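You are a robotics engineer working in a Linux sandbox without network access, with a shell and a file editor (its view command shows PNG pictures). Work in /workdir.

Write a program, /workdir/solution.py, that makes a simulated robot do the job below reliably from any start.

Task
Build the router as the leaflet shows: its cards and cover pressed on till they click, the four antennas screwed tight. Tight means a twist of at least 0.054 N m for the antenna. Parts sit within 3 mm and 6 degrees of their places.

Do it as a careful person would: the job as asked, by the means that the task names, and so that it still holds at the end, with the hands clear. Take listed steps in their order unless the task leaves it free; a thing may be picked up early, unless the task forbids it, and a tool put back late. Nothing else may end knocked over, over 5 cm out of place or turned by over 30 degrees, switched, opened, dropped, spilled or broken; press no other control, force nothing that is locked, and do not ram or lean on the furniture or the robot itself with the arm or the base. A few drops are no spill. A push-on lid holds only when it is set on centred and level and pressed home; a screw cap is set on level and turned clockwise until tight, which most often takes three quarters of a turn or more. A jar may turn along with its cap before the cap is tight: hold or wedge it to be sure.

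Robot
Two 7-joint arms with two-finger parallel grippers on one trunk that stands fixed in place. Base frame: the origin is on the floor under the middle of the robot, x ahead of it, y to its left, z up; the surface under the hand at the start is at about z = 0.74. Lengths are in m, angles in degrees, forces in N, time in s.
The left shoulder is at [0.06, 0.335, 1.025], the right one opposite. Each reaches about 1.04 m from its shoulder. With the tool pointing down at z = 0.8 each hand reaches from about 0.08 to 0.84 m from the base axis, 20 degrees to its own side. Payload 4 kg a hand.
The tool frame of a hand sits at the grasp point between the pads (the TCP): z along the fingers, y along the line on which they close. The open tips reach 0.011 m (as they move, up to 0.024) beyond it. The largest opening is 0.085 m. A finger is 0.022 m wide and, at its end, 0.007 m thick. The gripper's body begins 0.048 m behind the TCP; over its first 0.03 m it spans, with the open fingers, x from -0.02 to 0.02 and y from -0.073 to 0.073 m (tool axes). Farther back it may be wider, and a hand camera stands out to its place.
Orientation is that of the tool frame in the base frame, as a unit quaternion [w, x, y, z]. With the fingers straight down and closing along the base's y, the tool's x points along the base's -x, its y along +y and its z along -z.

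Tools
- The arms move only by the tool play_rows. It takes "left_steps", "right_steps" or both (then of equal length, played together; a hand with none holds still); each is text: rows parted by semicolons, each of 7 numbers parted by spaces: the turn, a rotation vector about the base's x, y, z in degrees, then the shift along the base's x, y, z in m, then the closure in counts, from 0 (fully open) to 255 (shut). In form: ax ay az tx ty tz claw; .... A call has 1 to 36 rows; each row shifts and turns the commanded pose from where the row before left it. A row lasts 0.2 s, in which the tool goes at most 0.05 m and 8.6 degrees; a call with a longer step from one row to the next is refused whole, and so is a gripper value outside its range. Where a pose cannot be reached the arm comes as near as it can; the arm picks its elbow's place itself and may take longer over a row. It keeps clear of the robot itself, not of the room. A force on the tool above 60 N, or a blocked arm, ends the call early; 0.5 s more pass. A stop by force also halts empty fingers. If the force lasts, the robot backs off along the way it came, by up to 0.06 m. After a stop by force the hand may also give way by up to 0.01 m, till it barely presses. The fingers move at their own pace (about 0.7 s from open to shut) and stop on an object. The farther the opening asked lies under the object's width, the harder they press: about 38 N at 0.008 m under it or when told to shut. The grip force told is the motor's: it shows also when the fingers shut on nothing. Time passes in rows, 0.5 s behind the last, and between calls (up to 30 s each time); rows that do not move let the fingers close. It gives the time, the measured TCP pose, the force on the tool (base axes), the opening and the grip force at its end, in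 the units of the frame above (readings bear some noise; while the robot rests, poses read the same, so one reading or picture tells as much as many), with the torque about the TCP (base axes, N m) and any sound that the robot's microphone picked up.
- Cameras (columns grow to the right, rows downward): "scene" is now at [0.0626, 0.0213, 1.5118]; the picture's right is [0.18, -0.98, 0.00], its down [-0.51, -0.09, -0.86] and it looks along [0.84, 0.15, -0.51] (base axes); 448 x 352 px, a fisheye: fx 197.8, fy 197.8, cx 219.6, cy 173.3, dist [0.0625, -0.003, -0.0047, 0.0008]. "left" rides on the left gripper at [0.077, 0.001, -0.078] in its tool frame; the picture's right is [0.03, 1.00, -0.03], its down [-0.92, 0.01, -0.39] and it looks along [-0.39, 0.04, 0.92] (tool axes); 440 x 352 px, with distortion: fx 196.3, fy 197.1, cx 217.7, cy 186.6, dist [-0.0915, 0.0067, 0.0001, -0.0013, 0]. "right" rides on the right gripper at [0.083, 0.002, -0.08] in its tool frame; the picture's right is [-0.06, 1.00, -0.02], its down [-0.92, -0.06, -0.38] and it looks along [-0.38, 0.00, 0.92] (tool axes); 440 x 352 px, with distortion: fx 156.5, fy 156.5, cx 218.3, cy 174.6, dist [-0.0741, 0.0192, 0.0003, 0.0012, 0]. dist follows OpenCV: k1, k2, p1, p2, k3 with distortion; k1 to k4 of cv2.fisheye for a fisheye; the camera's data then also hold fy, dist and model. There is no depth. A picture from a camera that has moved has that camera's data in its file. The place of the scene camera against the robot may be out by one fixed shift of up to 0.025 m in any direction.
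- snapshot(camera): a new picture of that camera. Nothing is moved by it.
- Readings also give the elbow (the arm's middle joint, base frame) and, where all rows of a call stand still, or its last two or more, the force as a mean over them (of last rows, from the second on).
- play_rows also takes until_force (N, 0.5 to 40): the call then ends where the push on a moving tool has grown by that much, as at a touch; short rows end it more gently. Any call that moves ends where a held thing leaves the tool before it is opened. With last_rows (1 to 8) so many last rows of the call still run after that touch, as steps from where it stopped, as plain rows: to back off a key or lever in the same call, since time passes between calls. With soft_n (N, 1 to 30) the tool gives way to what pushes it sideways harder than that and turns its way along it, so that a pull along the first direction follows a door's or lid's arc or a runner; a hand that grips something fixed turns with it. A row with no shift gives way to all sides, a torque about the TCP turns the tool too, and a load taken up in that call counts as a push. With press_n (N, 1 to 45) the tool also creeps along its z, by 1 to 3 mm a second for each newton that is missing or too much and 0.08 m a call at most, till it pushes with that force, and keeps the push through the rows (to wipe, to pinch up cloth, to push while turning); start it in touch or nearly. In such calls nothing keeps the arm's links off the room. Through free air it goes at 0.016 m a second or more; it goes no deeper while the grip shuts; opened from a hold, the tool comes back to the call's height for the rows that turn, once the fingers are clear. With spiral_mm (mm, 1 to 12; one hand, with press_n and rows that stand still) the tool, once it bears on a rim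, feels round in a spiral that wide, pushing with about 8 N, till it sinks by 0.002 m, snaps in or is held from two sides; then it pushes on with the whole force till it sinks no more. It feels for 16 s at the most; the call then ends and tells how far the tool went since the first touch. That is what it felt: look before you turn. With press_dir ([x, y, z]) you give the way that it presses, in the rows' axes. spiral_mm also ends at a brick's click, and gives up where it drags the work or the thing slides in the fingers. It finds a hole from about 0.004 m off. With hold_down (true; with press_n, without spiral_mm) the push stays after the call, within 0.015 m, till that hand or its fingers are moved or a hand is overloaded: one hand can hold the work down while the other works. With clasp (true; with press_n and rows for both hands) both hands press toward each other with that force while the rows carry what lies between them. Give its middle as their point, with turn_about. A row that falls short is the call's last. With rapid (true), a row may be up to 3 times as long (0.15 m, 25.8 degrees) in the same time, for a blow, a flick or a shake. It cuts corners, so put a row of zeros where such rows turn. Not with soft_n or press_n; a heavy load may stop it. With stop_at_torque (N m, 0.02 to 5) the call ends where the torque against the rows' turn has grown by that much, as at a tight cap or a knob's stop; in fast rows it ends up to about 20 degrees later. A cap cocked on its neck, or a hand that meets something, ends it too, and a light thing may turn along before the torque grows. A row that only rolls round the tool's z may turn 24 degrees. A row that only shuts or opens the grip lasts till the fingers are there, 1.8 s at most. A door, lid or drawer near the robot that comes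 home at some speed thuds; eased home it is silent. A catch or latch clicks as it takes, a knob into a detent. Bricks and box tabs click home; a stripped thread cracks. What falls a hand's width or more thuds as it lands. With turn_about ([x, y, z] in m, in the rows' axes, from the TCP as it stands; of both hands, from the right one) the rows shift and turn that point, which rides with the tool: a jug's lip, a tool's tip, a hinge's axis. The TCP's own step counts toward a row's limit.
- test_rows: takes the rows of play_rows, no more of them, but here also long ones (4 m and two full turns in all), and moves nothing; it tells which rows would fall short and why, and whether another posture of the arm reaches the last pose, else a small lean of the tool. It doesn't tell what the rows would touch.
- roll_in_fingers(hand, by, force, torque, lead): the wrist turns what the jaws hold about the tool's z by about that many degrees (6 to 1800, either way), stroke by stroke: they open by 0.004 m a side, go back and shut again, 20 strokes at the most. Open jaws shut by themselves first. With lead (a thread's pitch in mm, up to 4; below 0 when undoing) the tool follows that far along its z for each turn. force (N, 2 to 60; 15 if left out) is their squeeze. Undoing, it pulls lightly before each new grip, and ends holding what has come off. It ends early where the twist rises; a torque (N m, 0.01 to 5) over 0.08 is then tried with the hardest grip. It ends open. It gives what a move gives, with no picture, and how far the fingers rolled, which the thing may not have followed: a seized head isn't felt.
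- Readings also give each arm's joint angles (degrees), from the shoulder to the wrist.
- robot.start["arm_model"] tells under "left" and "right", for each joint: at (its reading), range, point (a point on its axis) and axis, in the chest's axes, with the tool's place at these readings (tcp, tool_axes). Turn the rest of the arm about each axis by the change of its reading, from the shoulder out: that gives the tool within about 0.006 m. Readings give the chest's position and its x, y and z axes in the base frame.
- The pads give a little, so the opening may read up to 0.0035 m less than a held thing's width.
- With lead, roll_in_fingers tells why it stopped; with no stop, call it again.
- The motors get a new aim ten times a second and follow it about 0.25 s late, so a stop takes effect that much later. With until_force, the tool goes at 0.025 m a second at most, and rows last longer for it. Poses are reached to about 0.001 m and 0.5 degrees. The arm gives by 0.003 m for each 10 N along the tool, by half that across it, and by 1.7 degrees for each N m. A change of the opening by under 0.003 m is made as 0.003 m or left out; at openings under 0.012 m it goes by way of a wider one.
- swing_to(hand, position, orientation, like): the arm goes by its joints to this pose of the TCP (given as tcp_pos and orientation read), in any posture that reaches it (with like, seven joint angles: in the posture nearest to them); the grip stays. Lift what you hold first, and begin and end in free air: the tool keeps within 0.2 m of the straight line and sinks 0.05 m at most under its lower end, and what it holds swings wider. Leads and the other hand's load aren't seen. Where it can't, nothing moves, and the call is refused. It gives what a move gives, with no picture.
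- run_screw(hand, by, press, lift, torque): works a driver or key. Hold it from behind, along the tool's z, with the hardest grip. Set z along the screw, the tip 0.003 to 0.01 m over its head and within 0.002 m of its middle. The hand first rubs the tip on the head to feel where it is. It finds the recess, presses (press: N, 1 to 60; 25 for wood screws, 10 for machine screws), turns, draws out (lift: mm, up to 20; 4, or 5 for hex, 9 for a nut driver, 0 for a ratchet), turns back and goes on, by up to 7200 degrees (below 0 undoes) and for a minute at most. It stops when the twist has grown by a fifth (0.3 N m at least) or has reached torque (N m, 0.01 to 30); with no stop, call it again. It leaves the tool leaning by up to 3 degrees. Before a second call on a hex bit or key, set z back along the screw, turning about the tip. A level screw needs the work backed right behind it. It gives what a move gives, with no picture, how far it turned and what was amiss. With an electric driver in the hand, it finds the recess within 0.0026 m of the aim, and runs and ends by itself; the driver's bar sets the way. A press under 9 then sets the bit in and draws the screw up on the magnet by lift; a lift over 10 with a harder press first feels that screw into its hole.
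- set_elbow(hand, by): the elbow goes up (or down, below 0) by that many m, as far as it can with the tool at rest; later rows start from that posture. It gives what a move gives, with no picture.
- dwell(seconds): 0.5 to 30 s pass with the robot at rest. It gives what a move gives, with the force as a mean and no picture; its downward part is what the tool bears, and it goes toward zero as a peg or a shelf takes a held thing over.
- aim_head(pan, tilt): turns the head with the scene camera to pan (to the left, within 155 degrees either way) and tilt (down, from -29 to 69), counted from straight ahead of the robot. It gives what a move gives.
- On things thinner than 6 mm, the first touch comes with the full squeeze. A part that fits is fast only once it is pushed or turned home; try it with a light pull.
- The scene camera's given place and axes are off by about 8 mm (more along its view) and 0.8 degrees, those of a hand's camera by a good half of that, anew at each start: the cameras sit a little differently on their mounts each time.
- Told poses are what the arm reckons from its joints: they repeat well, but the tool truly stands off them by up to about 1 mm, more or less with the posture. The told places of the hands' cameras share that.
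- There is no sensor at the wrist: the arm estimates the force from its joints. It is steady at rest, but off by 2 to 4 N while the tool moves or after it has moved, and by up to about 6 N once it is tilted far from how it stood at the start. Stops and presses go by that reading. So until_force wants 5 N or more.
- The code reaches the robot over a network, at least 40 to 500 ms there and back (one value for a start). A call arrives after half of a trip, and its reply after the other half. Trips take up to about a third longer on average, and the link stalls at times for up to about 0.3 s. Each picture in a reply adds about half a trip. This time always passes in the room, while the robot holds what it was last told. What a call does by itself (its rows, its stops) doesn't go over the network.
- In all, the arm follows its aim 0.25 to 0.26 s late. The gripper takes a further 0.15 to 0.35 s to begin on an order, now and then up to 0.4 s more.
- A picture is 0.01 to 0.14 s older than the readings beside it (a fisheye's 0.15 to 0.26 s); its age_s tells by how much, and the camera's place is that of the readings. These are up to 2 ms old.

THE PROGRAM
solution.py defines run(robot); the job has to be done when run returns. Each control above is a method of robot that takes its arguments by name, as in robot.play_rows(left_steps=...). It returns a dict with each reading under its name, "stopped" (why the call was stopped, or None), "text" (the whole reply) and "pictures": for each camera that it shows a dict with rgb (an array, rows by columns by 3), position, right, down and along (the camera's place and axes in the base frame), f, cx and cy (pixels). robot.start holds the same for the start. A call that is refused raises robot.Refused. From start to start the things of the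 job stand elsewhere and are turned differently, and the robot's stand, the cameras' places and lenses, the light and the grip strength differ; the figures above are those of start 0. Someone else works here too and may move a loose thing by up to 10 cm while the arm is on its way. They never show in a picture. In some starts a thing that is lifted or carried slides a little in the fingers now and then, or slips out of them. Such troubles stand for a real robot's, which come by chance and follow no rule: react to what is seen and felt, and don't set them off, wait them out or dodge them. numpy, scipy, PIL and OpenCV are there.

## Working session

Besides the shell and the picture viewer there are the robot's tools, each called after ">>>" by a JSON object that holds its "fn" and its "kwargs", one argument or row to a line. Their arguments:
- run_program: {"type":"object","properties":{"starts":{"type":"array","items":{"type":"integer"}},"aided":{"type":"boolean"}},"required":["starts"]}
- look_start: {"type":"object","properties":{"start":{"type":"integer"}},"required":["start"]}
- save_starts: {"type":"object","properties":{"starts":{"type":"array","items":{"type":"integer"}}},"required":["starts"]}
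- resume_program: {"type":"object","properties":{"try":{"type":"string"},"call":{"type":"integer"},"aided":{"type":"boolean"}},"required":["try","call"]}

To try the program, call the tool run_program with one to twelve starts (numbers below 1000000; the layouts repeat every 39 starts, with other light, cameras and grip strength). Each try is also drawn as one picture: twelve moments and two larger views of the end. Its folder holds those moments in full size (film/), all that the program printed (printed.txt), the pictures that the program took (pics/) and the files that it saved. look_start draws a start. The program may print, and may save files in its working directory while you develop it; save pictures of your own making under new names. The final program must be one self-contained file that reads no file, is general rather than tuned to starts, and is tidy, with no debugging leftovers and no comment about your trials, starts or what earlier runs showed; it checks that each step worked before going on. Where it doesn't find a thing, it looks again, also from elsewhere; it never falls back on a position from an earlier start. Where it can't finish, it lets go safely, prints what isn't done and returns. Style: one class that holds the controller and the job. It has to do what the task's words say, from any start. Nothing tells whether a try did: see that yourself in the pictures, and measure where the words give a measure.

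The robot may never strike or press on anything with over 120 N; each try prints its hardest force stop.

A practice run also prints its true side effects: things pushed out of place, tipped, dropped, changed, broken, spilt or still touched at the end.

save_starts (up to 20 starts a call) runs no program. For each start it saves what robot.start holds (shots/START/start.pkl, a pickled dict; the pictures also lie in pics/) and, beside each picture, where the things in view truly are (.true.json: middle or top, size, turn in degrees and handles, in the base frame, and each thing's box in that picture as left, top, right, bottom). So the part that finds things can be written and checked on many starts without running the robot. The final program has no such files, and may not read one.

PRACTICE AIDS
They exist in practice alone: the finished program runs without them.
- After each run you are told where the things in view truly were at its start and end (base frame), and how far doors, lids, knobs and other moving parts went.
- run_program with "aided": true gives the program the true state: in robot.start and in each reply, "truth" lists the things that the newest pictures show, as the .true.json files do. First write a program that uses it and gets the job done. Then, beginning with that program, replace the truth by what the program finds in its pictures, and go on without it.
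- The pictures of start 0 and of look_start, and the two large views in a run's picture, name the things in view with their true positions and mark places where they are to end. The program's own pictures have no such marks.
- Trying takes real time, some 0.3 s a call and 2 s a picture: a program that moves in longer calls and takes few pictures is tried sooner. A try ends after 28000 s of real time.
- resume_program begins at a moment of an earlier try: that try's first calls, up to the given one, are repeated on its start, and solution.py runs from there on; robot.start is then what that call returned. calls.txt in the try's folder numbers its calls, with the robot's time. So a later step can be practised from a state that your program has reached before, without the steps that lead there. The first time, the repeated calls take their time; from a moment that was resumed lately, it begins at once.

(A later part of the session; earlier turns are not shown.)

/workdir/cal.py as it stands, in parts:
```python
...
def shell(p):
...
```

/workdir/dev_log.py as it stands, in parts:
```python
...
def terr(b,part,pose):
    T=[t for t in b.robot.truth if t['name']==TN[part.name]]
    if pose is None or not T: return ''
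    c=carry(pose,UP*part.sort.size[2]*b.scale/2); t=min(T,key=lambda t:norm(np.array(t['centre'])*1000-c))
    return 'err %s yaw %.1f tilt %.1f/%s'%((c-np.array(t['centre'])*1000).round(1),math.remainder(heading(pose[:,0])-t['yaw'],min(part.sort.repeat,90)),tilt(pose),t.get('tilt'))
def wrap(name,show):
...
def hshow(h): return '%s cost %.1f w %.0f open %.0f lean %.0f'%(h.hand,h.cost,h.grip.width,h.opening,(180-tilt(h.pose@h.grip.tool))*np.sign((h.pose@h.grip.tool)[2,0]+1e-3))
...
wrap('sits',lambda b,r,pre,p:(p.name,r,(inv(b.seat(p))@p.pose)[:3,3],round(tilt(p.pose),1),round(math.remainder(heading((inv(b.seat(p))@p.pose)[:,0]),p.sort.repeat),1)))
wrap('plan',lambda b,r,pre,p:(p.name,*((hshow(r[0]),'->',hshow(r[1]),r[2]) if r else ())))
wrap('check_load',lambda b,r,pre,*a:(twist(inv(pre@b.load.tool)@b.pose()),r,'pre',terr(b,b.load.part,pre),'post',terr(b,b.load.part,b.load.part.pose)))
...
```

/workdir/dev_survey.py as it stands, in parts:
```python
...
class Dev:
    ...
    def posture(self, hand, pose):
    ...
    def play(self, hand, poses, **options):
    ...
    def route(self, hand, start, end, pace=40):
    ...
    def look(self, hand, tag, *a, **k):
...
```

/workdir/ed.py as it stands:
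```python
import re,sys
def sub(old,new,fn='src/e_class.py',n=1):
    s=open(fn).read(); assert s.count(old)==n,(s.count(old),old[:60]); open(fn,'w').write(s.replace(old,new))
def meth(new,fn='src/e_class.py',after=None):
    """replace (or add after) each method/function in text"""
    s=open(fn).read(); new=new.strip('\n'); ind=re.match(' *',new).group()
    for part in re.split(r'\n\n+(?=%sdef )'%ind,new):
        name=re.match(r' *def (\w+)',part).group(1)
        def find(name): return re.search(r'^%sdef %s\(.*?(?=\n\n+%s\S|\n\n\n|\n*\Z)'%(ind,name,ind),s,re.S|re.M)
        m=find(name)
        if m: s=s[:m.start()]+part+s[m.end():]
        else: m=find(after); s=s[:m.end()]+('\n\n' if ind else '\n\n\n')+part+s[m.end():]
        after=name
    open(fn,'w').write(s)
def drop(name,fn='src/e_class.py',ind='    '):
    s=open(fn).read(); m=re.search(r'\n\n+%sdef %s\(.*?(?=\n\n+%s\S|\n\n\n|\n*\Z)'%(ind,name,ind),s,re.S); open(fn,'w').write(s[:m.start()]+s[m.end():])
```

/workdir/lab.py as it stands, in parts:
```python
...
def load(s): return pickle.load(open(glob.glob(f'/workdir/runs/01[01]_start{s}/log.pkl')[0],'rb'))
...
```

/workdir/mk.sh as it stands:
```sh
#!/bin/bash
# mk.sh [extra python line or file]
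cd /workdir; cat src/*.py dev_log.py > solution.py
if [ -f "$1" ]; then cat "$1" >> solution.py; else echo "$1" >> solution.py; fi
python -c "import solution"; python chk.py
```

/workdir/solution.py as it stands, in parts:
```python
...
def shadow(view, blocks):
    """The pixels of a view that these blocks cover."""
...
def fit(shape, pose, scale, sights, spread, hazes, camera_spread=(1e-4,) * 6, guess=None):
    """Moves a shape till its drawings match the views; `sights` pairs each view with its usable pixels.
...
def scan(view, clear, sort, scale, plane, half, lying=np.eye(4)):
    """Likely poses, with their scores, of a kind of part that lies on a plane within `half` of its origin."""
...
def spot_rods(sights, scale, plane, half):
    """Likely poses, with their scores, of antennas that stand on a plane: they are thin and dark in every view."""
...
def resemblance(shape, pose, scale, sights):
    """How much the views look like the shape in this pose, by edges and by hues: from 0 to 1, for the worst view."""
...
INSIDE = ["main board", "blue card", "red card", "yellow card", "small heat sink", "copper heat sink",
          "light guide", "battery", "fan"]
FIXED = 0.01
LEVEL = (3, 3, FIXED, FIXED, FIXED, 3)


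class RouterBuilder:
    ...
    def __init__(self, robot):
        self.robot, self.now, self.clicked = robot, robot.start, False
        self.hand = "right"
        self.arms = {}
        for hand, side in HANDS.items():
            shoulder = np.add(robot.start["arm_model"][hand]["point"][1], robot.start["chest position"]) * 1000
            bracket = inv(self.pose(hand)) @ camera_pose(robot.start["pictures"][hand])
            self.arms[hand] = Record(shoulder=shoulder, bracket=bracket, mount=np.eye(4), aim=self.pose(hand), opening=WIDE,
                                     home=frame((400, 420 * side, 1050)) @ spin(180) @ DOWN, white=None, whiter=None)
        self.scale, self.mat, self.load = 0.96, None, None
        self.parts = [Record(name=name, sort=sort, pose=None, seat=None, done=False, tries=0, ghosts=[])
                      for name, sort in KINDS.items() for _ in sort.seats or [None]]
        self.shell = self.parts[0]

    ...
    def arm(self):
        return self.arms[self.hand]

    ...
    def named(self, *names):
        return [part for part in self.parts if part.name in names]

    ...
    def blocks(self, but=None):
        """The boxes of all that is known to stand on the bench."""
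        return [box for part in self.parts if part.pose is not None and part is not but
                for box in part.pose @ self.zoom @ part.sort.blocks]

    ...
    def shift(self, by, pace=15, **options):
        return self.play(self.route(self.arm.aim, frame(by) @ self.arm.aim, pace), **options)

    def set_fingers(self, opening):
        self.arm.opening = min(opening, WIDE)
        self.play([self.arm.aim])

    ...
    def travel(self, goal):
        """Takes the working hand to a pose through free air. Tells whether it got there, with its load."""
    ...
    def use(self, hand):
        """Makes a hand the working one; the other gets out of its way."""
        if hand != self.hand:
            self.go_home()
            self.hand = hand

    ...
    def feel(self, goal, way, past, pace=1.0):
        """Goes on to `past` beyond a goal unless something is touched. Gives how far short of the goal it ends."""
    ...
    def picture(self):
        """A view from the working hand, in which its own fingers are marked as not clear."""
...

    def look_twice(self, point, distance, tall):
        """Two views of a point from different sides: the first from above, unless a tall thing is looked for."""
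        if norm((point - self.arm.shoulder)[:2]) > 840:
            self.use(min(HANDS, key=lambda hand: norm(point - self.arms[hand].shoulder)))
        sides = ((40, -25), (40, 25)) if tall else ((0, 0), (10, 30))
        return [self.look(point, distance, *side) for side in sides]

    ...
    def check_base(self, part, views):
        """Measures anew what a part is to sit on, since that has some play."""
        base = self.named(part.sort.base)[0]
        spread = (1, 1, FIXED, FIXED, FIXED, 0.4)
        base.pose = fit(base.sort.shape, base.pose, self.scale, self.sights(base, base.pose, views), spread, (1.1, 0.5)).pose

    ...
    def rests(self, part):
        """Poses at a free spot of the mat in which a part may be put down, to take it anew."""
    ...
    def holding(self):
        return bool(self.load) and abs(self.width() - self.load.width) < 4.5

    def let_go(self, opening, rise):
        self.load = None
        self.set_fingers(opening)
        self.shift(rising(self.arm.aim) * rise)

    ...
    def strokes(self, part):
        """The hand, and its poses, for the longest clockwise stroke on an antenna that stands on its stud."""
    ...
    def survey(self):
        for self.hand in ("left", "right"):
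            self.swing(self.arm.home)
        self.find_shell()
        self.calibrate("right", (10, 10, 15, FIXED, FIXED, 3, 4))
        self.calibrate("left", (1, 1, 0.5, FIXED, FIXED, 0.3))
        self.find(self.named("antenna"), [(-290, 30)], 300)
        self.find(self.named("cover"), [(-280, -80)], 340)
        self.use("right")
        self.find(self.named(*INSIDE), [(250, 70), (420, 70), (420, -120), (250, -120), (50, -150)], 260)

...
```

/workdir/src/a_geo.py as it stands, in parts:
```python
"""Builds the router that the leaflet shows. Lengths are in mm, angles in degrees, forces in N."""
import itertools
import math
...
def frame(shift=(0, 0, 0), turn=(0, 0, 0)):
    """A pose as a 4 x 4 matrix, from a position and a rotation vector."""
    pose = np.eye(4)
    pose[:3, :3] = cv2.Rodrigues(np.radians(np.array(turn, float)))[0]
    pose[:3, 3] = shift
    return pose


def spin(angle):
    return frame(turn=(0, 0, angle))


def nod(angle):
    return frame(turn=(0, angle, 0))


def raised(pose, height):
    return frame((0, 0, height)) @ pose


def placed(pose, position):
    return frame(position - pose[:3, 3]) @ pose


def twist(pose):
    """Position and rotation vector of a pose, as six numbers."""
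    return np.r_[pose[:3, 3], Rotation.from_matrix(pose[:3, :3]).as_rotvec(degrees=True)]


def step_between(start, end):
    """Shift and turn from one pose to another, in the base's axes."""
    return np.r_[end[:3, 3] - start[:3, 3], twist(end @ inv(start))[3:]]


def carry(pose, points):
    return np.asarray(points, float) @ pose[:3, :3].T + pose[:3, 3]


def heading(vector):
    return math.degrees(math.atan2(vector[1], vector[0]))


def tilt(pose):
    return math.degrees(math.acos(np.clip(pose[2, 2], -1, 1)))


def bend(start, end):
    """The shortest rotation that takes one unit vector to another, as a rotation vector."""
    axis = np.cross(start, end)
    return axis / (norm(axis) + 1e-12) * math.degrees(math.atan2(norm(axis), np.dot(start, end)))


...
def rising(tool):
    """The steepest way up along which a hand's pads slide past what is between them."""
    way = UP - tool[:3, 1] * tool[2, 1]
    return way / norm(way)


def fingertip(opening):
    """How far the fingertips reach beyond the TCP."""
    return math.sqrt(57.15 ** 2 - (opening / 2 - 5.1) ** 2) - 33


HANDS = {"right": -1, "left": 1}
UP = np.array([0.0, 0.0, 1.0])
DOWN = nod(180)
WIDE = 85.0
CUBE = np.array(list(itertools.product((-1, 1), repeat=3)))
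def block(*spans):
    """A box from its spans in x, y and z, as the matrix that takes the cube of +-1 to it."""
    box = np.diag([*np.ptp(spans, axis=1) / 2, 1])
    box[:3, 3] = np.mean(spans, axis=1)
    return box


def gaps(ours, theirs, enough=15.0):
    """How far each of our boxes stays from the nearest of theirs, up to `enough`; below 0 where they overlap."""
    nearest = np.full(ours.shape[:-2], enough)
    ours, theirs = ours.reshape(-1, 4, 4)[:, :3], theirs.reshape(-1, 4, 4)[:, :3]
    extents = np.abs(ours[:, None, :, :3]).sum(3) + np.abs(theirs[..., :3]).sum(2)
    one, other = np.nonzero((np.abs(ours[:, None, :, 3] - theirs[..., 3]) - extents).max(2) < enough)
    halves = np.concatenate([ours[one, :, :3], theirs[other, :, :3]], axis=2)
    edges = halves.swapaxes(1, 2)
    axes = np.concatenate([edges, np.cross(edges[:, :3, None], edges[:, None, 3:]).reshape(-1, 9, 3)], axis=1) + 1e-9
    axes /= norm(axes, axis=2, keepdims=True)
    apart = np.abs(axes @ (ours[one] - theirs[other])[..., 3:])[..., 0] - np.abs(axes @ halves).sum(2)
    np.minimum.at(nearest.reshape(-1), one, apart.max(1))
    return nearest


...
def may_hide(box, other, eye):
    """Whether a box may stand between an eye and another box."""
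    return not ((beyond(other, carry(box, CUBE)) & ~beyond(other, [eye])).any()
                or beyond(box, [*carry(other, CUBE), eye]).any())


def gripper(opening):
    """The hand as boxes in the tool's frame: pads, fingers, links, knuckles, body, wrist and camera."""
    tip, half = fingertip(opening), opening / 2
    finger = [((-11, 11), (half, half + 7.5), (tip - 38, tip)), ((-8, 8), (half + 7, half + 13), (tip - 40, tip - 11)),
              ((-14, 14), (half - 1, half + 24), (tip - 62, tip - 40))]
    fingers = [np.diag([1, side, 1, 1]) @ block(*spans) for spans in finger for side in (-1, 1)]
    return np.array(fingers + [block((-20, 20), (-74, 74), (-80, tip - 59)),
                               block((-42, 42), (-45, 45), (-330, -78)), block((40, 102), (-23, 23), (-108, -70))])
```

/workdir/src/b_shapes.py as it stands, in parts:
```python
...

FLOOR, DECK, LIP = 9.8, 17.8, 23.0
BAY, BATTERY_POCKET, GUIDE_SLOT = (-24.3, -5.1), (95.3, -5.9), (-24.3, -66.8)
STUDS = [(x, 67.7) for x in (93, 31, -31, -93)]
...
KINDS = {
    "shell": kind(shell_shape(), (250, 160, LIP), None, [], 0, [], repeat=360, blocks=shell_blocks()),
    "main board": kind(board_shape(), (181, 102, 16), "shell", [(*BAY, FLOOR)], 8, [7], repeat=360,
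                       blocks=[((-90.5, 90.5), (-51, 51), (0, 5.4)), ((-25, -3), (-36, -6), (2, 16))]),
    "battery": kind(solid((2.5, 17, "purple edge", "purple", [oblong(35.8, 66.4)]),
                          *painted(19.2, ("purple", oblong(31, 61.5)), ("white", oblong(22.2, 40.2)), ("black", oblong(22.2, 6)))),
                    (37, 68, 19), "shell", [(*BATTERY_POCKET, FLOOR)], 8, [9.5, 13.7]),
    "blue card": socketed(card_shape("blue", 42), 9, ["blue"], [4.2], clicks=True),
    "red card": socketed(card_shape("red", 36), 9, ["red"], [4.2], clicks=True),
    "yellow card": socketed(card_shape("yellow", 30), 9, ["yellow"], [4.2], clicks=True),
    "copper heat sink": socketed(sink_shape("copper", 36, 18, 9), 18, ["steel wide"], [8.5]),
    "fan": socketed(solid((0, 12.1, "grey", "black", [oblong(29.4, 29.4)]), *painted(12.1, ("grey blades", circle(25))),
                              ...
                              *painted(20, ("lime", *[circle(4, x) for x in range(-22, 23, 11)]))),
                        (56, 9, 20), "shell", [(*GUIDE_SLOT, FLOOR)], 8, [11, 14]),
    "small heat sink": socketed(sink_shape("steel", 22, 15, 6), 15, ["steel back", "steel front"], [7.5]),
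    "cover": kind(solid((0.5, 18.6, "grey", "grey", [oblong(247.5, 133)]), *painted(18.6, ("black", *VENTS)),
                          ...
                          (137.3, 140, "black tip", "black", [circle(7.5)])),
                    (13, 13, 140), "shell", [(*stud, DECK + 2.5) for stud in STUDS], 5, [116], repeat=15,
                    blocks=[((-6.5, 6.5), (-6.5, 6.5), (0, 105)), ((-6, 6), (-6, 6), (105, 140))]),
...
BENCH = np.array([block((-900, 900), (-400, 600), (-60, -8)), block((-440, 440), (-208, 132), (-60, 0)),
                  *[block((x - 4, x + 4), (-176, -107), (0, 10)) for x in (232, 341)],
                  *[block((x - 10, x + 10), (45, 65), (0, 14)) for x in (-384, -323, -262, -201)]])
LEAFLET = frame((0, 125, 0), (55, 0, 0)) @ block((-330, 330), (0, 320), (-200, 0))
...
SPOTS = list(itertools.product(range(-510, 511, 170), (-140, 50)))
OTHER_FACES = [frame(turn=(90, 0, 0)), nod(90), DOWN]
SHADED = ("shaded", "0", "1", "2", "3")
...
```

```bash
cd /workdir && cat > t18.py <<'E'
import re,sys,numpy as np
np.set_printoptions(suppress=True,precision=1,linewidth=200)
R={}
for r in sys.argv[1:]:
    rows=[]
    for l in open(r+'/moves.txt'):
        if '===' in l: name=l.split('install ')[1][:4]
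        if '] check_load' in l and l.count('err')==2:
            b=[np.array(x.split(),float) for x in re.findall(r'\[(.*?)\]',l)[1:]]; rows.append((name,l.split(']')[0],b[0],b[1],b[2],int(l.split('/')[-1])))
    med=np.median([x[3] for x in rows],0)
    for n,c,d,pre,post,t in rows:
        R.setdefault(n,[]).append([*d[:2],np.hypot(*(pre-med)[:2]),np.hypot(*(post-med)[:2]),(pre-med)[2]])
        if (np.abs(pre-med).max()>1.6 or t>2) and n not in('ligh','copp'): print(r[-7:],c,n,d[:3],pre-med,post-med,t)
for n,x in R.items(): x=np.array(x); print(n,len(x),'fit mean',x[:,:2].mean(0),'sd',x[:,:2].std(0),'pre/post med',np.median(x[:,2:4],0))
E
python t18.py runs/015_start{0,1,3,5,8,14}; grep -h -B1 "left the tool" runs/015_start*/moves.txt | grep -v "^--" | sed -E 's/\{\} stopped in//; s/ hand\): the held.*\} F.* M \[[^]]*\]//' | cut -c1-100
```

```text
_start0 [78 p33 t179 main [ 0.1 -0.1  0. ] [-1.7  0.7 -0.1] [-1.6  0.7 -0.1] 1
_start5 [134 p45 t282 red  [0.7 0.8 0.1] [0.8 0.1 1.9] [ 1.6 -0.6  1.9] 3
_start5 [484 p119 t885 fan  [-0.6  0.5 -0. ] [-0.2  0.4 -0.7] [ 0.4 -0.1 -0.7] 5
_start5 [618 p141 t1146 ante [-1.   0.3 -0. ] [ 1.4 -2.  -0.1] [ 0.2 -1.8 -0.1] 0
_start5 [673 p147 t1253 ante [-0.2  0.   0. ] [-0.  -1.8  0.1] [-0.2 -1.8  0.1] 0
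_start8 [455 p118 t905 batt [-0.4 -0.2  0. ] [0.  0.1 1.6] [-0.2 -0.3  1.6] 3
_start8 [509 p130 t1011 cove [ 0.6  0.7 -0. ] [ 0.6  1.6 -0.4] [-0.1  1.  -0.4] 0
main 6 fit mean [-0.2  0.1] sd [0.4 0.4] pre/post med [1.  0.9]
blue 7 fit mean [-0.1  0.3] sd [0.5 0.5] pre/post med [0.6 0.6]
red  7 fit mean [-0.1  0.2] sd [0.4 0.4] pre/post med [0.4 0.7]
yell 6 fit mean [-0.1  0.2] sd [0.5 0.3] pre/post med [0.6 0.6]
smal 12 fit mean [-0.4 -0.1] sd [0.5 0.7] pre/post med [0.6 0.9]
copp 11 fit mean [-0.5 -1. ] sd [0.6 1. ] pre/post med [0.7 2.1]
ligh 17 fit mean [-0.2  0.7] sd [0.6 0.6] pre/post med [1.  1.3]
batt 7 fit mean [-0.4  0. ] sd [0.5 0.4] pre/post med [0.3 0.8]
fan  8 fit mean [-0.2  0.4] sd [0.3 0.3] pre/post med [0.4 0.5]
cove 6 fit mean [-0.7  0.3] sd [0.7 0.3] pre/post med [0.8 0.9]
ante 24 fit mean [-0.2  0. ] sd [0.3 0.2] pre/post med [0.6 0.6]
[282 p76 t530] take copper heat sink True 33.2 [ -6.  67. -38.  50.  22.  58.  46.]
[283 p76 t531]     play_ r  row 5 (right [727.  -55.6 825.9] w 0.0 30.6
[300 p80 t550] take light guide True 8.7 [  3.  62. -23.  48.  21.  73.  35.]
[301 p80 t551]     play_ r  row 4 (right [ 691.6 -175.3  843.9] w 0.0 36.0
[282 p78 t527] feel [-0.13  0.18 -0.13  0.08  0.1   0.1 ]
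[284 p78 t529]     play_ r  row 2 (right [492.1  78.2 817.4] w 0.0 39.4
[417 p103 t776] take battery True 63.5 [-16.  66. -51.  57.  48.  75.  59.]
[418 p103 t778]     play_ r  row 8 (right [ 611.3 -120.3  832.2] w 0.0 39.2
[609 p141 t1215] take antenna True 11.6 [ 40.  47.  48.  74. -21.  58. -42.]
[610 p141 t1216]     play_ l  row 4 (left [684.2 220.3 942.3] w 0.0 36.0
```

```bash
cd /workdir && cat > e1.py <<'E'
from ed import *
A='src/a_geo.py';B='src/b_shapes.py'
meth('''
def grounded(pose, size):
    """The pose of a part of some size that is turned about so and rests on a face, with its middle over the origin."""
    axis = np.abs(pose[2, :3]).argmax()
    pose = frame(turn=bend(pose[:3, axis] * np.sign(pose[2, axis]), UP)) @ pose
    return placed(pose, (size[axis] * UP - size[2] * pose[:3, 2]) / 2)


def gripper(opening):
    """The hand as boxes in the tool's frame: pads, their slanting backs, knuckles, body, wrist and camera."""
    tip = frame((0, opening / 2, fingertip(opening)))
    finger = [block((-11, 11), (0, 7.3), (-38, 0)), frame((0, 7.3, 0), (24, 0, 0)) @ block((-9, 9), (-7, 0), (-44, 0)),
              block((-14, 14), (-1, 25), (-62, -40))]
    return np.array([np.diag([1, side, 1, 1]) @ tip @ box for box in finger for side in (-1, 1)]
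                    + [block((-20, 20), (-74, 74), (-80, tip[2, 3] - 59)),
                       block((-42, 42), (-45, 45), (-330, -78)), block((40, 102), (-23, 23), (-108, -70))])
''',A)
meth('''
def kind(shape, size, base, seats, depth, lows, repeat=180, blocks=None, fixing=None, sway=(12, 12, 8)):
    """A kind of part. Its `seats` lie in the frame of its `base`, `depth` under their rims, and it looks the same
    every `repeat` degrees. The fingers take it by the last of its `blocks`, down to one of `lows` above its foot.
    `fixing` is how it is made fast, and `sway` how far it may be turned about its axes from a first guess."""
    whole = (-size[0] / 2, size[0] / 2), (-size[1] / 2, size[1] / 2), (0, size[2])
    return Record(shape=shape, size=np.array(size, float), box=block(*whole), base=base, seats=seats, depth=depth, lows=lows,
                  repeat=repeat, blocks=np.array([block(*spans) for spans in blocks or [whole]]), fixing=fixing, sway=sway)


def grips(sort, scale, turning):
    """Ways to hold a kind of part, as poses of the tool in its frame; `turning` adds those that can turn it over."""
    found = []
    for turn in range(0, sort.repeat, 90):
        handle = (spin(-turn) @ sort.blocks[-1])[:3] * scale
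        half, middle = np.abs(handle[:, :3]).sum(1), handle[:, 3]
        tips = []
        for lean, low, aside in itertools.product(range(-30, 51, 10), sort.lows, (0, -0.45, 0.45) if half[0] > 9 else (0,)):
            sine, cosine = nod(lean)[[0, 2], 2]
            tip = np.array([aside * min(half[0], 24) - 12 * sine * cosine, 0, low * scale + 11 * abs(sine) - middle[2]])
            if aside * lean >= 0:
                tips.append((lean, tip, (lean / (14 if lean > 0 else 8)) ** 2 + (low - sort.lows[0]) / 2 + 8 * abs(aside)))
        for lean, bite in itertools.product((45, -45, 60, 75, 90, -90, 135, -135, 180), (8, 4)) if turning else ():
            way = nod(lean)[:3, 2].round(6)
            tips.append((lean, np.sign(way) * np.maximum(1.5 + 11 * np.abs(way[::-1]) - half, half - bite),
                         14 - bite / 2 + abs(lean) / 15))
        for lean, tip, cost in tips:
            tool = spin(turn) @ frame(middle + tip) @ nod(lean) @ DOWN @ frame(-UP * fingertip(2 * half[1]))
            found.append(Record(tool=tool, width=2 * half[1], cost=cost + half[1] / 12))
    return found
''',B)
sub("clicks=True",'fixing="click"',B,4)
sub("8, [9.5, 13.7]),",'8, [9.5, 13.7], fixing="push"),',B)
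sub("[(*GUIDE_SLOT, FLOOR)], 8, [11, 14]),","[(*GUIDE_SLOT, FLOOR + 2)], 6, [9, 12.5], sway=(0.3, 12, 8)),",B)
sub('"steel front"], [7.5])','"steel front"], [7.5, 9.5])',B)
sub('["steel wide"], [8.5])','["steel wide"], [9, 12])',B)
sub("[(*stud, DECK + 2.5) for stud in STUDS], 5, [116], repeat=15,",'[(*stud, DECK + 3) for stud in STUDS], 5, [116], repeat=15,\n                    fixing="screw", sway=(3, 3, FIXED),',B)
sub("FLOOR, DECK, LIP = 9.8","FIXED = 0.01\nFLOOR, DECK, LIP = 9.8",B)
sub("FIXED = 0.01\nLEVEL = (3, 3, FIXED, FIXED, FIXED, 3)\n","")
sub("tries=0, ghosts=[])","tries=0, ghosts=[], misses=[])")
sub('''OTHER_FACES = [frame(turn=(90, 0, 0)), nod(90), DOWN]''','''FACES = [np.eye(4), nod(90), frame(turn=(90, 0, 0)), DOWN]''',B)
meth('''
    def middle(self, part, pose=None):
        return carry(part.pose if pose is None else pose, UP * part.sort.size[2] * self.scale / 2)

    def top(self, part, pose):
        """The corners of a part's top."""
        return carry(pose @ self.zoom @ part.sort.box, CUBE[1::2])

    def sits(self, part):
        """Whether a part lies in its seat, as last seen. What is yet to be made fast may stand a little proud."""
        sort = part.sort
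        error = inv(self.seat(part)) @ part.pose
        turn = math.remainder(heading(error[:, 0]), sort.repeat)
        proud = np.sort(self.top(part, error)[:, 2])[2:].mean() - sort.size[2] * self.scale - 2 * bool(sort.fixing)
        return norm(self.middle(part, error)[:2]) < 3.5 and -6 < proud < 0.6 * sort.depth and tilt(error) < 8 and abs(turn) < 8

    def others(self, part):
        """The things that may hide a part: all that are known, but for those that it may have been put on."""
        return [other for other in self.parts if other.pose is not None and other is not part
                and not (part.tries and other.name in ("shell", "main board"))]

    def neighbours(self, part, within):
        """The loose parts that lie less than some way from a part, the nearest first."""
        def gap(other):
            return gaps(part.pose @ self.zoom @ part.sort.box[None], other.pose @ self.zoom @ other.sort.box, within)[0]

        return sorted((other for other in self.parts[1:] if other is not part and not other.done and gap(other) < within), key=gap)

    def line_up(self, target, way):
        """Comes in to a pose from the side of `way`, and again with a better aim while the arm's friction leaves it off."""
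        aim = target
        for _ in range(4):
            steps = [frame(way * height) @ aim for height in (9, 6, 3, 1, 0)]
            self.play(self.route(self.arm.aim, steps[0]) + steps)
            error = step_between(self.pose(), target)
            if not 0.3 < norm(np.cross(error[:3], way)) < 4:
                return
            aim = placed(frame(turn=error[3:] * 0.7) @ aim, aim[:3, 3] + error[:3] * 0.9)

    def look_twice(self, point, distance, tall):
        pass

    def sights(self, part, pose, views):
        """Pairs each view with the pixels in which nothing known can hide the part. In a socket only its top counts."""
        whole = pose @ self.zoom @ part.sort.box
        boxes = [box for other in self.others(part) for box in other.pose @ self.zoom @ other.sort.blocks]
        sights = [(view, view.clear & 1 - shadow(view, [box for box in boxes if may_hide(box, whole, view.camera[:3, 3])]))
                  for view in views]
        if len(part.sort.blocks) == 1 and self.near_seat(part, pose, 8) and tilt(pose) < 25:
            x, y, z = part.sort.size / (2, 2, 1) + 4
            top = pose @ self.zoom @ block((-x, x), (-y, y), (z - 5, z - 1))
            return [(view, clear & shadow(view, [top])) for view, clear in sights]
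        return sights

    def resting(self, part, pose):
        """The pose, flat on the table, on the mat or in its seat, that a part seen in about this pose would have."""
        middle = self.middle(part, pose)
        on_mat = np.abs(carry(inv(self.mat @ self.zoom @ BENCH[1]), middle)[:2]).max() < 1
        floor = self.seat(part)[2, 3] if self.near_seat(part, pose, 8) else self.mat[2, 3] - 8 * self.scale * (not on_mat)
        return frame((*middle[:2], floor)) @ grounded(pose, part.sort.size * self.scale)

    def refine(self, part, guess, views):
        """The pose near a guess that matches the views best, after how much they resemble the part there.

        Outside its seat a part is taken to lie flat, unless the views speak clearly against it or something is in the way.
        """
        sort, sights, seated = part.sort, self.sights(part, guess, views), self.near_seat(part, guess, 8)
        hazes = (1.1, 0.5) if seated or part.name == "cover" else (2.2, 1.1, 0.5)
        loose = fit(sort.shape, guess, self.scale, sights, (8, 8, 6, *sort.sway), hazes).pose
        found = [(resemblance(sort.shape, loose, self.scale, sights), loose, 0.03)]
        for seed in (loose, guess):
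            flat = self.resting(part, seed)
            upright = np.abs(flat[2, :3]).round()
            spread = np.r_[3 * (1 - upright), np.minimum(3 * upright, sort.sway)] + FIXED
            flat = fit(sort.shape, flat, self.scale, sights, spread, hazes[-2:]).pose
            agrees = norm(self.top(part, loose) - self.top(part, flat), axis=1).max() < 1.7
            free = not seated and gaps(raised(flat, 2) @ self.zoom @ sort.blocks, self.obstacles(part)).min() > -1
            found.append((resemblance(sort.shape, flat, self.scale, sights), flat, 0.13 * (agrees or free)))
            if agrees and found[-1][0] > 0.7:
                break
        return max(found, key=lambda item: item[0] + item[2])[:2]

    def leads(self, part, point, views, faces):
        """Rough poses, with their scores, at which views of a point may show the part on one of so many faces."""
        known = [other.pose @ self.zoom @ other.sort.box for other in self.others(part)] * (faces == 1 and not part.tries)
        clear, found = views[0].clear & 1 - shadow(views[0], known), []
        for lying in FACES[:min(faces, 2) if part.sort.repeat < 180 else faces]:
            plane = frame((*point[:2], self.mat[2, 3]))
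            if part.name == "antenna" and not tilt(lying):
                found += spot_rods([(view, view.clear) for view in views[1:]], self.scale, plane, 200)
                continue
            for level in (0, 18) if part.tries else (0,):
                found += [(score - 0.15 * (norm(pose[:2, 3] - point[:2]) / 170) ** 2, pose) for score, pose in
                          scan(views[0], clear, part.sort, self.scale, raised(plane, level), 140 + part.sort.size.max() / 3, lying)]
        return found

    def pick_out(self, part, looks, faces):
        """The best sighting of a part, as (score, pose), in sets of views given with their points."""
        leads = [(*lead, views) for point, views in looks for lead in self.leads(part, point, views, faces)]
        taken = part.ghosts + [self.middle(other) for other in self.named(part.name) if other is not part and other.pose is not None]
        tried, found = [], [(0, None)]
        for _, guess, views in sorted(leads, key=lambda lead: -lead[0]):
            if len(tried) < 4 + faces and all(norm(step_between(guess, other)) > 15 for other in tried):
                score, pose = self.refine(part, guess, views)
                middle = self.middle(part, pose)
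                if middle[2] > self.mat[2, 3] - 8 and all(norm((middle - other)[:2]) > 12 for other in taken):
                    tried.append(guess)
                    found.append((score, pose))
        return max(found, key=lambda item: item[0])

    def find(self, parts, spots):
        """Looks for parts at some spots of the bench, and for those that aren't there all over it."""
        tall, distance = parts[0].name == "antenna", 245 + 0.4 * parts[-1].sort.size.max()
        for area in [spots] + [[spot] for spot in sorted(SPOTS, key=lambda spot: math.dist(spot, spots[0]))]:
            points = carry(self.mat, [(*spot, 70 * tall) for spot in area])
            looks = [(point, self.look_round(point, distance, TALL_SIDES if tall else SIDES[:2])) for point in points]
            found = [(0, None)] * len(parts)
            for faces, good in ((1, 0.65), (4, 0.42)):
                for k, part in enumerate(parts):
                    if part.pose is None:
                        found[k] = max(found[k], self.pick_out(part, looks, faces), key=lambda item: item[0])
                        part.pose = found[k][1] if found[k][0] > good else None
            parts = [part for part in parts if part.pose is None]
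            if not parts:
                return
        raise RuntimeError(f"the {parts[0].name} is nowhere to be seen")

    def locate(self, part):
        """Measures a part's pose from close by, searching for it if it isn't where it was. Gives the views."""
        for _ in range(6):
            point, tall = self.middle(part), part.name == "antenna"
            views = self.look_round(point, 130 + 0.7 * part.sort.size.max(), TALL_SIDES if tall else SIDES)
            score, pose = self.refine(part, part.pose, views)
            if score < (0.45 if self.near_seat(part, pose, 8) else 0.65):
                score, pose = max((score + 0.03, pose), self.pick_out(part, [(point, views)], 4), key=lambda item: item[0])
            if score < 0.42:
                part.ghosts.append(point)
                part.pose = None
                self.find([part], [carry(inv(self.mat), point)[:2]])
                continue
            part.pose = pose
            if norm(self.middle(part) - point) < 30:
                self.check_neighbours(part, views)
                return views
        raise RuntimeError(f"the {part.name} can't be made out")

    def check_neighbours(self, part, views):
        """Notes where the loose parts around a part are now, in case they have been moved."""
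        for other in self.neighbours(part, 30 + part.sort.size.max()):
            seen = [resemblance(other.sort.shape, other.pose, self.scale, [sight]) for sight in self.sights(other, other.pose, views)]
            if max(seen) < 0.5:
                score, pose = self.pick_out(other, [(self.middle(part), views)], 1)
                other.pose = pose if score > 0.55 else other.pose

    def holds(self, part, pose, options):
        """For each grip and hand, the best way to hold a part that lies in a pose; with endless cost if there is none."""
        rooms = np.array([2, 3.5, 5.5, 8, 11])
        obstacles = self.obstacles(part)
        obstacles = obstacles[gaps(obstacles, pose @ self.zoom @ part.sort.box, 250.0) < 250]
        likes = np.array([pose @ spin(turn) for turn in range(0, 360, part.sort.repeat)])
        found = []
        for grip in options:
            best = {hand: Record(cost=math.inf) for hand in HANDS}
            for like, tool in zip(likes, likes @ grip.tool):
                postures = {hand: self.posture(hand, tool) for hand in HANDS if tool[2, 2] < 0.05 and abs(tool[2, 1]) < 0.6}
                hands = [hand for hand, joints in postures.items() if joints and self.posture(hand, raised(tool, 50))]
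                if not hands:
                    continue
                boxes = tool @ np.array([gripper(min(round(grip.width + 2 * room, 1), WIDE)) for room in rooms])
                spare = np.minimum.accumulate(gaps(boxes, obstacles, 1.0).min(1)) + 0.2
                misses = sum(norm((tool - missed)[:3, 3]) < 15 and abs(tool[:, 1] @ missed[:, 1]) > 0.9 for missed in part.misses)
                room = rooms[max((spare > 0).sum() - 2 * misses, 1) - 1]
                cost = (grip.cost / 2 + 25 / room ** 2 + 3 * misses + 6 * max(-spare[0], 0) + 8 * tool[2, 1] ** 2
                        - gaps(boxes[0], self.mat @ LEAFLET, 0.0).sum() / 25)
                for hand in hands if spare[0] > -2.5 else ():
                    total = cost + (postures[hand][6] / 130) ** 2 + 0.3 * (hand != self.hand)
                    if total < best[hand].cost:
                        best[hand] = Record(cost=total, hand=hand, grip=grip, pose=like, opening=grip.width + 1.3 * room + 2)
            found += best.values()
        return found

    def plan(self, part, aside=False):
        """The first of the fewest and easiest moves that bring a part to its seat, or else `aside` to a free spot."""
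        options = grips(part.sort, self.scale, tilt(part.pose) > 45)
        holds = [self.holds(part, pose, options) for pose in (part.pose, self.rests(part)[0] if aside else self.seat(part))]
        if min(first.cost + last.cost for first, last in zip(*holds)) > 11:
            holds += [self.holds(part, pose, options) for pose in self.rests(part)]
        costs = np.array([[hold.cost for hold in row] for row in holds])
        moves = costs[:, None] + costs + 5
        to_go = np.array([math.inf, 0] + [0 if aside else math.inf] * (len(holds) - 2))
        for _ in range(3):
            to_go = np.minimum(to_go, (moves.min(2) + to_go).min(1))
        total = moves[0] + to_go[:, None]
        stop, choice = np.unravel_index(total.argmin(), total.shape)
        return Record(first=holds[0][choice], last=holds[stop][choice], seating=stop == 1 and not aside,
                      cost=total.min(), cramped=costs[0].min() > 9)

    def take(self, part, hold, views):
        """Picks a part up, after a last look that it still lies there. Tells whether the fingers got hold of it."""
        self.use(hold.hand)
        part.pose, grip = hold.pose, hold.grip
        way, bite = rising(part.pose @ grip.tool), part.sort.size[2] - part.sort.lows[0]
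        self.arm.opening = min(hold.opening, WIDE)
        goal = part.pose @ grip.tool
        if self.travel(frame(way * (bite + 22)) @ goal):
            score, pose = self.refine(part, part.pose, views + [self.picture()])
            if score < 0.3 or norm((pose @ grip.tool - goal)[:3, 3]) > 6:
                return False
            part.pose, goal = pose, pose @ grip.tool
            self.line_up(frame(way * (bite + 6)) @ goal, way)
            if self.feel(goal, way, 0, 2) < max(2.2, 0.35 * bite):
                self.set_fingers(0)
                error = twist(inv(goal) @ self.pose()) * (1, 0, 1, 0, 1, 0)
                self.load = Record(part=part, width=grip.width, tool=grip.tool @ frame(error[:3], error[3:]))
                if self.holding():
                    self.shift(UP * 30, 8)
                    return True
            self.let_go(hold.opening, bite + 14)
        part.misses.append(goal)
        return False

    def check_load(self, view):
        """Notes whether the part has slid along the pads."""
        part, across = self.load.part, self.pose()[:3, 1]
        seen = fit(part.sort.shape, part.pose, self.scale, self.sights(part, part.pose, [view]), (2, 2), (1.1, 0.5)).pose
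        slide = (seen - part.pose)[:3, 3]
        slide -= across * (across @ slide)
        if norm(slide) > 2:
            part.pose = frame(slide) @ part.pose
            self.load.tool = inv(part.pose) @ self.pose()

    def lower(self, part, hold):
        """Lowers the load into its seat, feeling round for it if it comes down on the rim. Tells whether it went in."""
        depth, turn = part.sort.depth * self.scale, spin(round(heading((inv(self.seat(part)) @ hold.pose)[:, 0]) / 15) * 15)
        if not self.travel(raised(self.seat(part) @ turn @ self.load.tool, depth + 12)):
            return False
        view = self.picture()
        self.check_load(view)
        self.check_base(part, [view])
        goal = self.seat(part) @ turn @ self.load.tool
        enough = 0.4 * depth + (1.1 if part.sort.fixing else 0.4)
        self.line_up(raised(goal, depth + 2.5), UP)
        if self.feel(goal, UP, 5) > enough and self.holding():
            self.play([self.arm.aim] * 3, press_n=8, spiral_mm=3, press_dir=[0, 0, -1])
        return (self.pose() - goal)[2, 3] < enough + 0.3

    def put(self, part, hold, seating):
        """Carries the load to its seat or to a free spot and sets it down there."""
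        for _ in range(3):
            if not self.holding():
                break
            if seating:
                if self.lower(part, hold):
                    break
            elif self.travel(raised(hold.pose @ self.load.tool, 12)):
                self.feel(hold.pose @ self.load.tool, UP, 10)
                break
        if self.holding():
            self.let_go(min(hold.opening, hold.grip.width + 9), part.sort.size[2] - part.sort.lows[0] + 20)
        else:
            self.load = None
            part.pose = self.resting(part, part.pose)

    def move(self, part, plan, views):
        if plan.cost < math.inf and self.take(part, plan.first, views):
            part.tries += 1
            part.ghosts.clear()
            self.put(part, plan.last, plan.seating)

    def press(self, part):
        """Presses a part home with the shut fingertips. Tells whether it clicked or, if it has no catch, went down."""
        top = self.top(part, part.pose if part.sort.fixing == "click" else self.seat(part)).mean(0)
        for lean, hand in sorted(itertools.product(range(0, 50, 5), HANDS), key=lambda c: c[0] + 22 * (c[1] != self.hand)):
            pose = spin(heading(top - self.arms[hand].shoulder) + 180) @ nod(lean) @ DOWN
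            pose = placed(pose, top - carry(pose, (-min(lean, 11), 0, fingertip(0))))
            if self.posture(hand, pose) and self.posture(hand, raised(pose, 30)):
                self.use(hand)
                self.arm.opening = 0
                if self.travel(raised(pose, 14)) and self.feel(pose, UP, 6, 1.5) < 7:
                    for force in (26, 32, 38, 45) if part.sort.fixing == "click" else (10, 20, 30, 40):
                        if not self.clicked:
                            self.play([self.arm.aim] * 6, press_n=force, press_dir=[0, 0, -1])
                self.shift(UP * 40)
                break
        return self.clicked or part.sort.fixing != "click"

    def height(self, part):
        """How high a standing antenna's foot is, measured the same way each time."""
        views = self.look_round(self.middle(part), 190, TALL_SIDES[1:])
        return fit(part.sort.shape, part.pose, self.scale, self.sights(part, part.pose, views), (2, 2, 4, 1, 1), (1.1, 0.5)).pose[2, 3]

    def turn(self, part, angle):
        """Turns an antenna clockwise, stroke by stroke, in a grip that slips once it is tight."""
        hand, poses = self.strokes(part)
        self.use(hand)
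        self.arm.opening = 26
        middle = len(poses) // 2
        reached = self.travel(raised(poses[middle], 35)) and self.feel(poses[middle], UP, 0, 4) < 4
        if reached:
            self.play(poses[middle::-1])
            for _ in range(math.ceil(angle / 8.4 / (len(poses) - 1))):
                self.set_fingers(12 * self.scale - 3)
                self.play(poses[1:])
                self.set_fingers(22)
                self.play(poses[-2::-1])
        self.shift(UP * 35)
        return reached

    def screw(self, part):
        """Screws an antenna on till more turning takes it no lower. Tells whether it went down and came tight."""
        heights = [self.height(part)]
        for angle in (1200, 450, 450, 450):
            if self.turn(part, angle):
                heights.append(self.height(part))
                if heights[0] - heights[-1] > 1 and heights[-2] - heights[-1] < 0.4:
                    return True
        return False

    def install(self, part):
        """Brings a part to its seat and makes it fast, going by where it is seen to be before each move."""
        self.clicked = False
        for _ in range(10):
            views = self.locate(part)
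            if self.near_seat(part, part.pose, 30):
                self.check_base(part, views)
            if self.sits(part):
                if part.sort.fixing == "screw":
                    part.done = self.screw(part)
                    return
                part.done = not part.sort.fixing or self.press(part)
                if part.done:
                    return
                views = self.locate(part)
            plan = self.plan(part)
            crowd = [other for other in self.neighbours(part, 25) if not other.tries and len(other.misses) < 2]
            if plan.cramped and crowd:
                views = self.locate(crowd[0])
                self.move(crowd[0], self.plan(crowd[0], aside=True), views)
                crowd[0].tries += 1
            else:
                self.move(part, plan, views)
        raise RuntimeError(f"the {part.name} won't go into its place")

    def install_all(self, name):
        for seat in KINDS[name].seats:
            part = min((part for part in self.named(name) if not part.seat), key=lambda part: norm((part.pose - self.mat)[:2, 3]))
            part.seat = seat
            self.install(part)
''',after='middle')
sub('''    def look_twice(self, point, distance, tall):
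        pass''','''    def look_round(self, point, distance, sides):
        """Views of a point from several sides, by the working hand if it is near enough."""
        if norm((point - self.arm.shoulder)[:2]) > 840:
            self.use(min(HANDS, key=lambda hand: norm(point - self.arms[hand].shoulder)))
        return [self.look(point, distance, *side) for side in sides]''')
meth('''
    def near_seat(self, part, pose, within):
        return bool(part.seat) and norm(self.seat(part)[:2, 3] - self.middle(part, pose)[:2]) < within
''')
sub('''"light guide", "battery", "fan"]\n''','''"light guide", "battery", "fan"]\nSIDES = [(0, 0), (10, 30), (10, -30)]\nTALL_SIDES = [(0, 0), (45, -25), (45, 25)]\n''')
sub("[(-290, 30)], 300)","[(-290, 30)])");sub("[(-280, -80)], 340)","[(-280, -80)])");sub("(50, -150)], 260)","(50, -150)])")
sub("def gripper(opening):","@functools.cache\ndef gripper(opening):",A); sub("import itertools","import functools\nimport itertools",A)
sub("nearest = np.full(ours.shape[:-2], enough)","nearest = np.full(ours.shape[:-2], float(enough))",A)
D='dev_log.py'
sub("wrap('plan',lambda b,r,pre,p:(p.name,*((hshow(r[0]),'->',hshow(r[1]),r[2]) if r else ())))","wrap('plan',lambda b,r,pre,p:(p.name,*((hshow(r.first),'->',hshow(r.last),'cramped'*r.cramped,r.seating) if r.cost<1e9 else ())))\nwrap('height',lambda b,r,pre,p:(round((r-b.shell.pose[2,3])/b.scale,2),[t['yaw'] for t in b.robot.truth if t['name']=='antenna' and norm(np.array(t['centre'][:2])*1000-p.pose[:2,3])<9],terr(b,p,placed(p.pose,[*p.pose[:2,3],r]))))\nwrap('lower',lambda b,r,pre,*a:(r,))",D)
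sub("'cramped'*r.cramped","'cramped'*int(r.cramped)",D)
E
python e1.py && ./mk.sh && cat tplan.py; grep -rn "roll_in_fingers" old/*.py dev_survey.py runs/00*/solution.py 2>/dev/null | head -3 | cut -c1-200
```

```text
from lab import *
from t1 import truth
from multiprocessing import Pool
def world(s):
    st=pickle.load(open(f'shots/{s}/start.pkl','rb'))
    b=RouterBuilder(Record(start=st)); T=truth(s)
    if s in STARTS: T=[t for l in load(s) for t in l['truth'] or []]+T
    sh=[t for t in T if t['name']=='router shell']
    if not sh: return None
    b.scale=sh[0]['size'][0]*4
    for p in b.parts:
        for t in T:
            if t['name']==TN[p.name] and all(q.pose is None or norm((q.pose-tpose(t))[:3,3])>10 for q in b.named(p.name)): p.pose=tpose(t);break
    b.mat=b.shell.pose
    for a in b.arms.values(): a.aim=a.home
    return b
def job(s):
    b=world(s)
    if b is None: return f'{s} -'
    out=f'{s:2d} {b.mat[:2,3].round()} ';t0=time.time()
    for n in INSIDE+['cover','antenna']:
        for seat in KINDS[n].seats:
            c=[p for p in b.named(n) if not p.done and p.pose is not None]
            if not c: out+=' ?';continue
            p=min(c,key=lambda p:norm((p.pose-b.mat)[:2,3]));p.seat=seat;out+=' '+n[:3]+':'
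            for k in range(4):
                r=b.plan(p)
                if r is None: out+='NONE';break
                t=r[0].pose@r[0].grip.tool
                out+='%s%.0f/%.0f(%.0f)'%(r[0].hand[0].upper(),(180-tilt(t))*np.sign(t[2,0]+1e-3),r[0].grip.width,r[0].cost+r[1].cost)
                p.pose=r[1].pose
                if r[2]: break
            p.pose=b.seat(p);p.done=True
            if n=='antenna':
                h,P=b.strokes(p); out+='%s%d@%.0f'%(h[0],len(P),180-tilt(P[0]))
    return out+' %.0fs'%(time.time()-t0)
if __name__=='__main__':
  with Pool(2) as pool: print('\n'.join(pool.map(job,range(20))))
runs/007_start9/solution.py:112:        b.last=robot.roll_in_fingers(hand=h,by=1080,torque=0.07,lead=0.7); brief(b,h,'roll')
```

>>> {"fn": "save_starts", "kwargs": {
  "starts": [39,40,78,79]
}}

```text
shots/39: start.pkl, pics/000_scene.true.json, pics/000_right.true.json, pics/000_left.true.json
shots/40: start.pkl, pics/000_scene.true.json, pics/000_right.true.json, pics/000_left.true.json
shots/78: start.pkl, pics/000_scene.true.json, pics/000_right.true.json, pics/000_left.true.json
shots/79: start.pkl, pics/000_scene.true.json, pics/000_right.true.json, pics/000_left.true.json
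```

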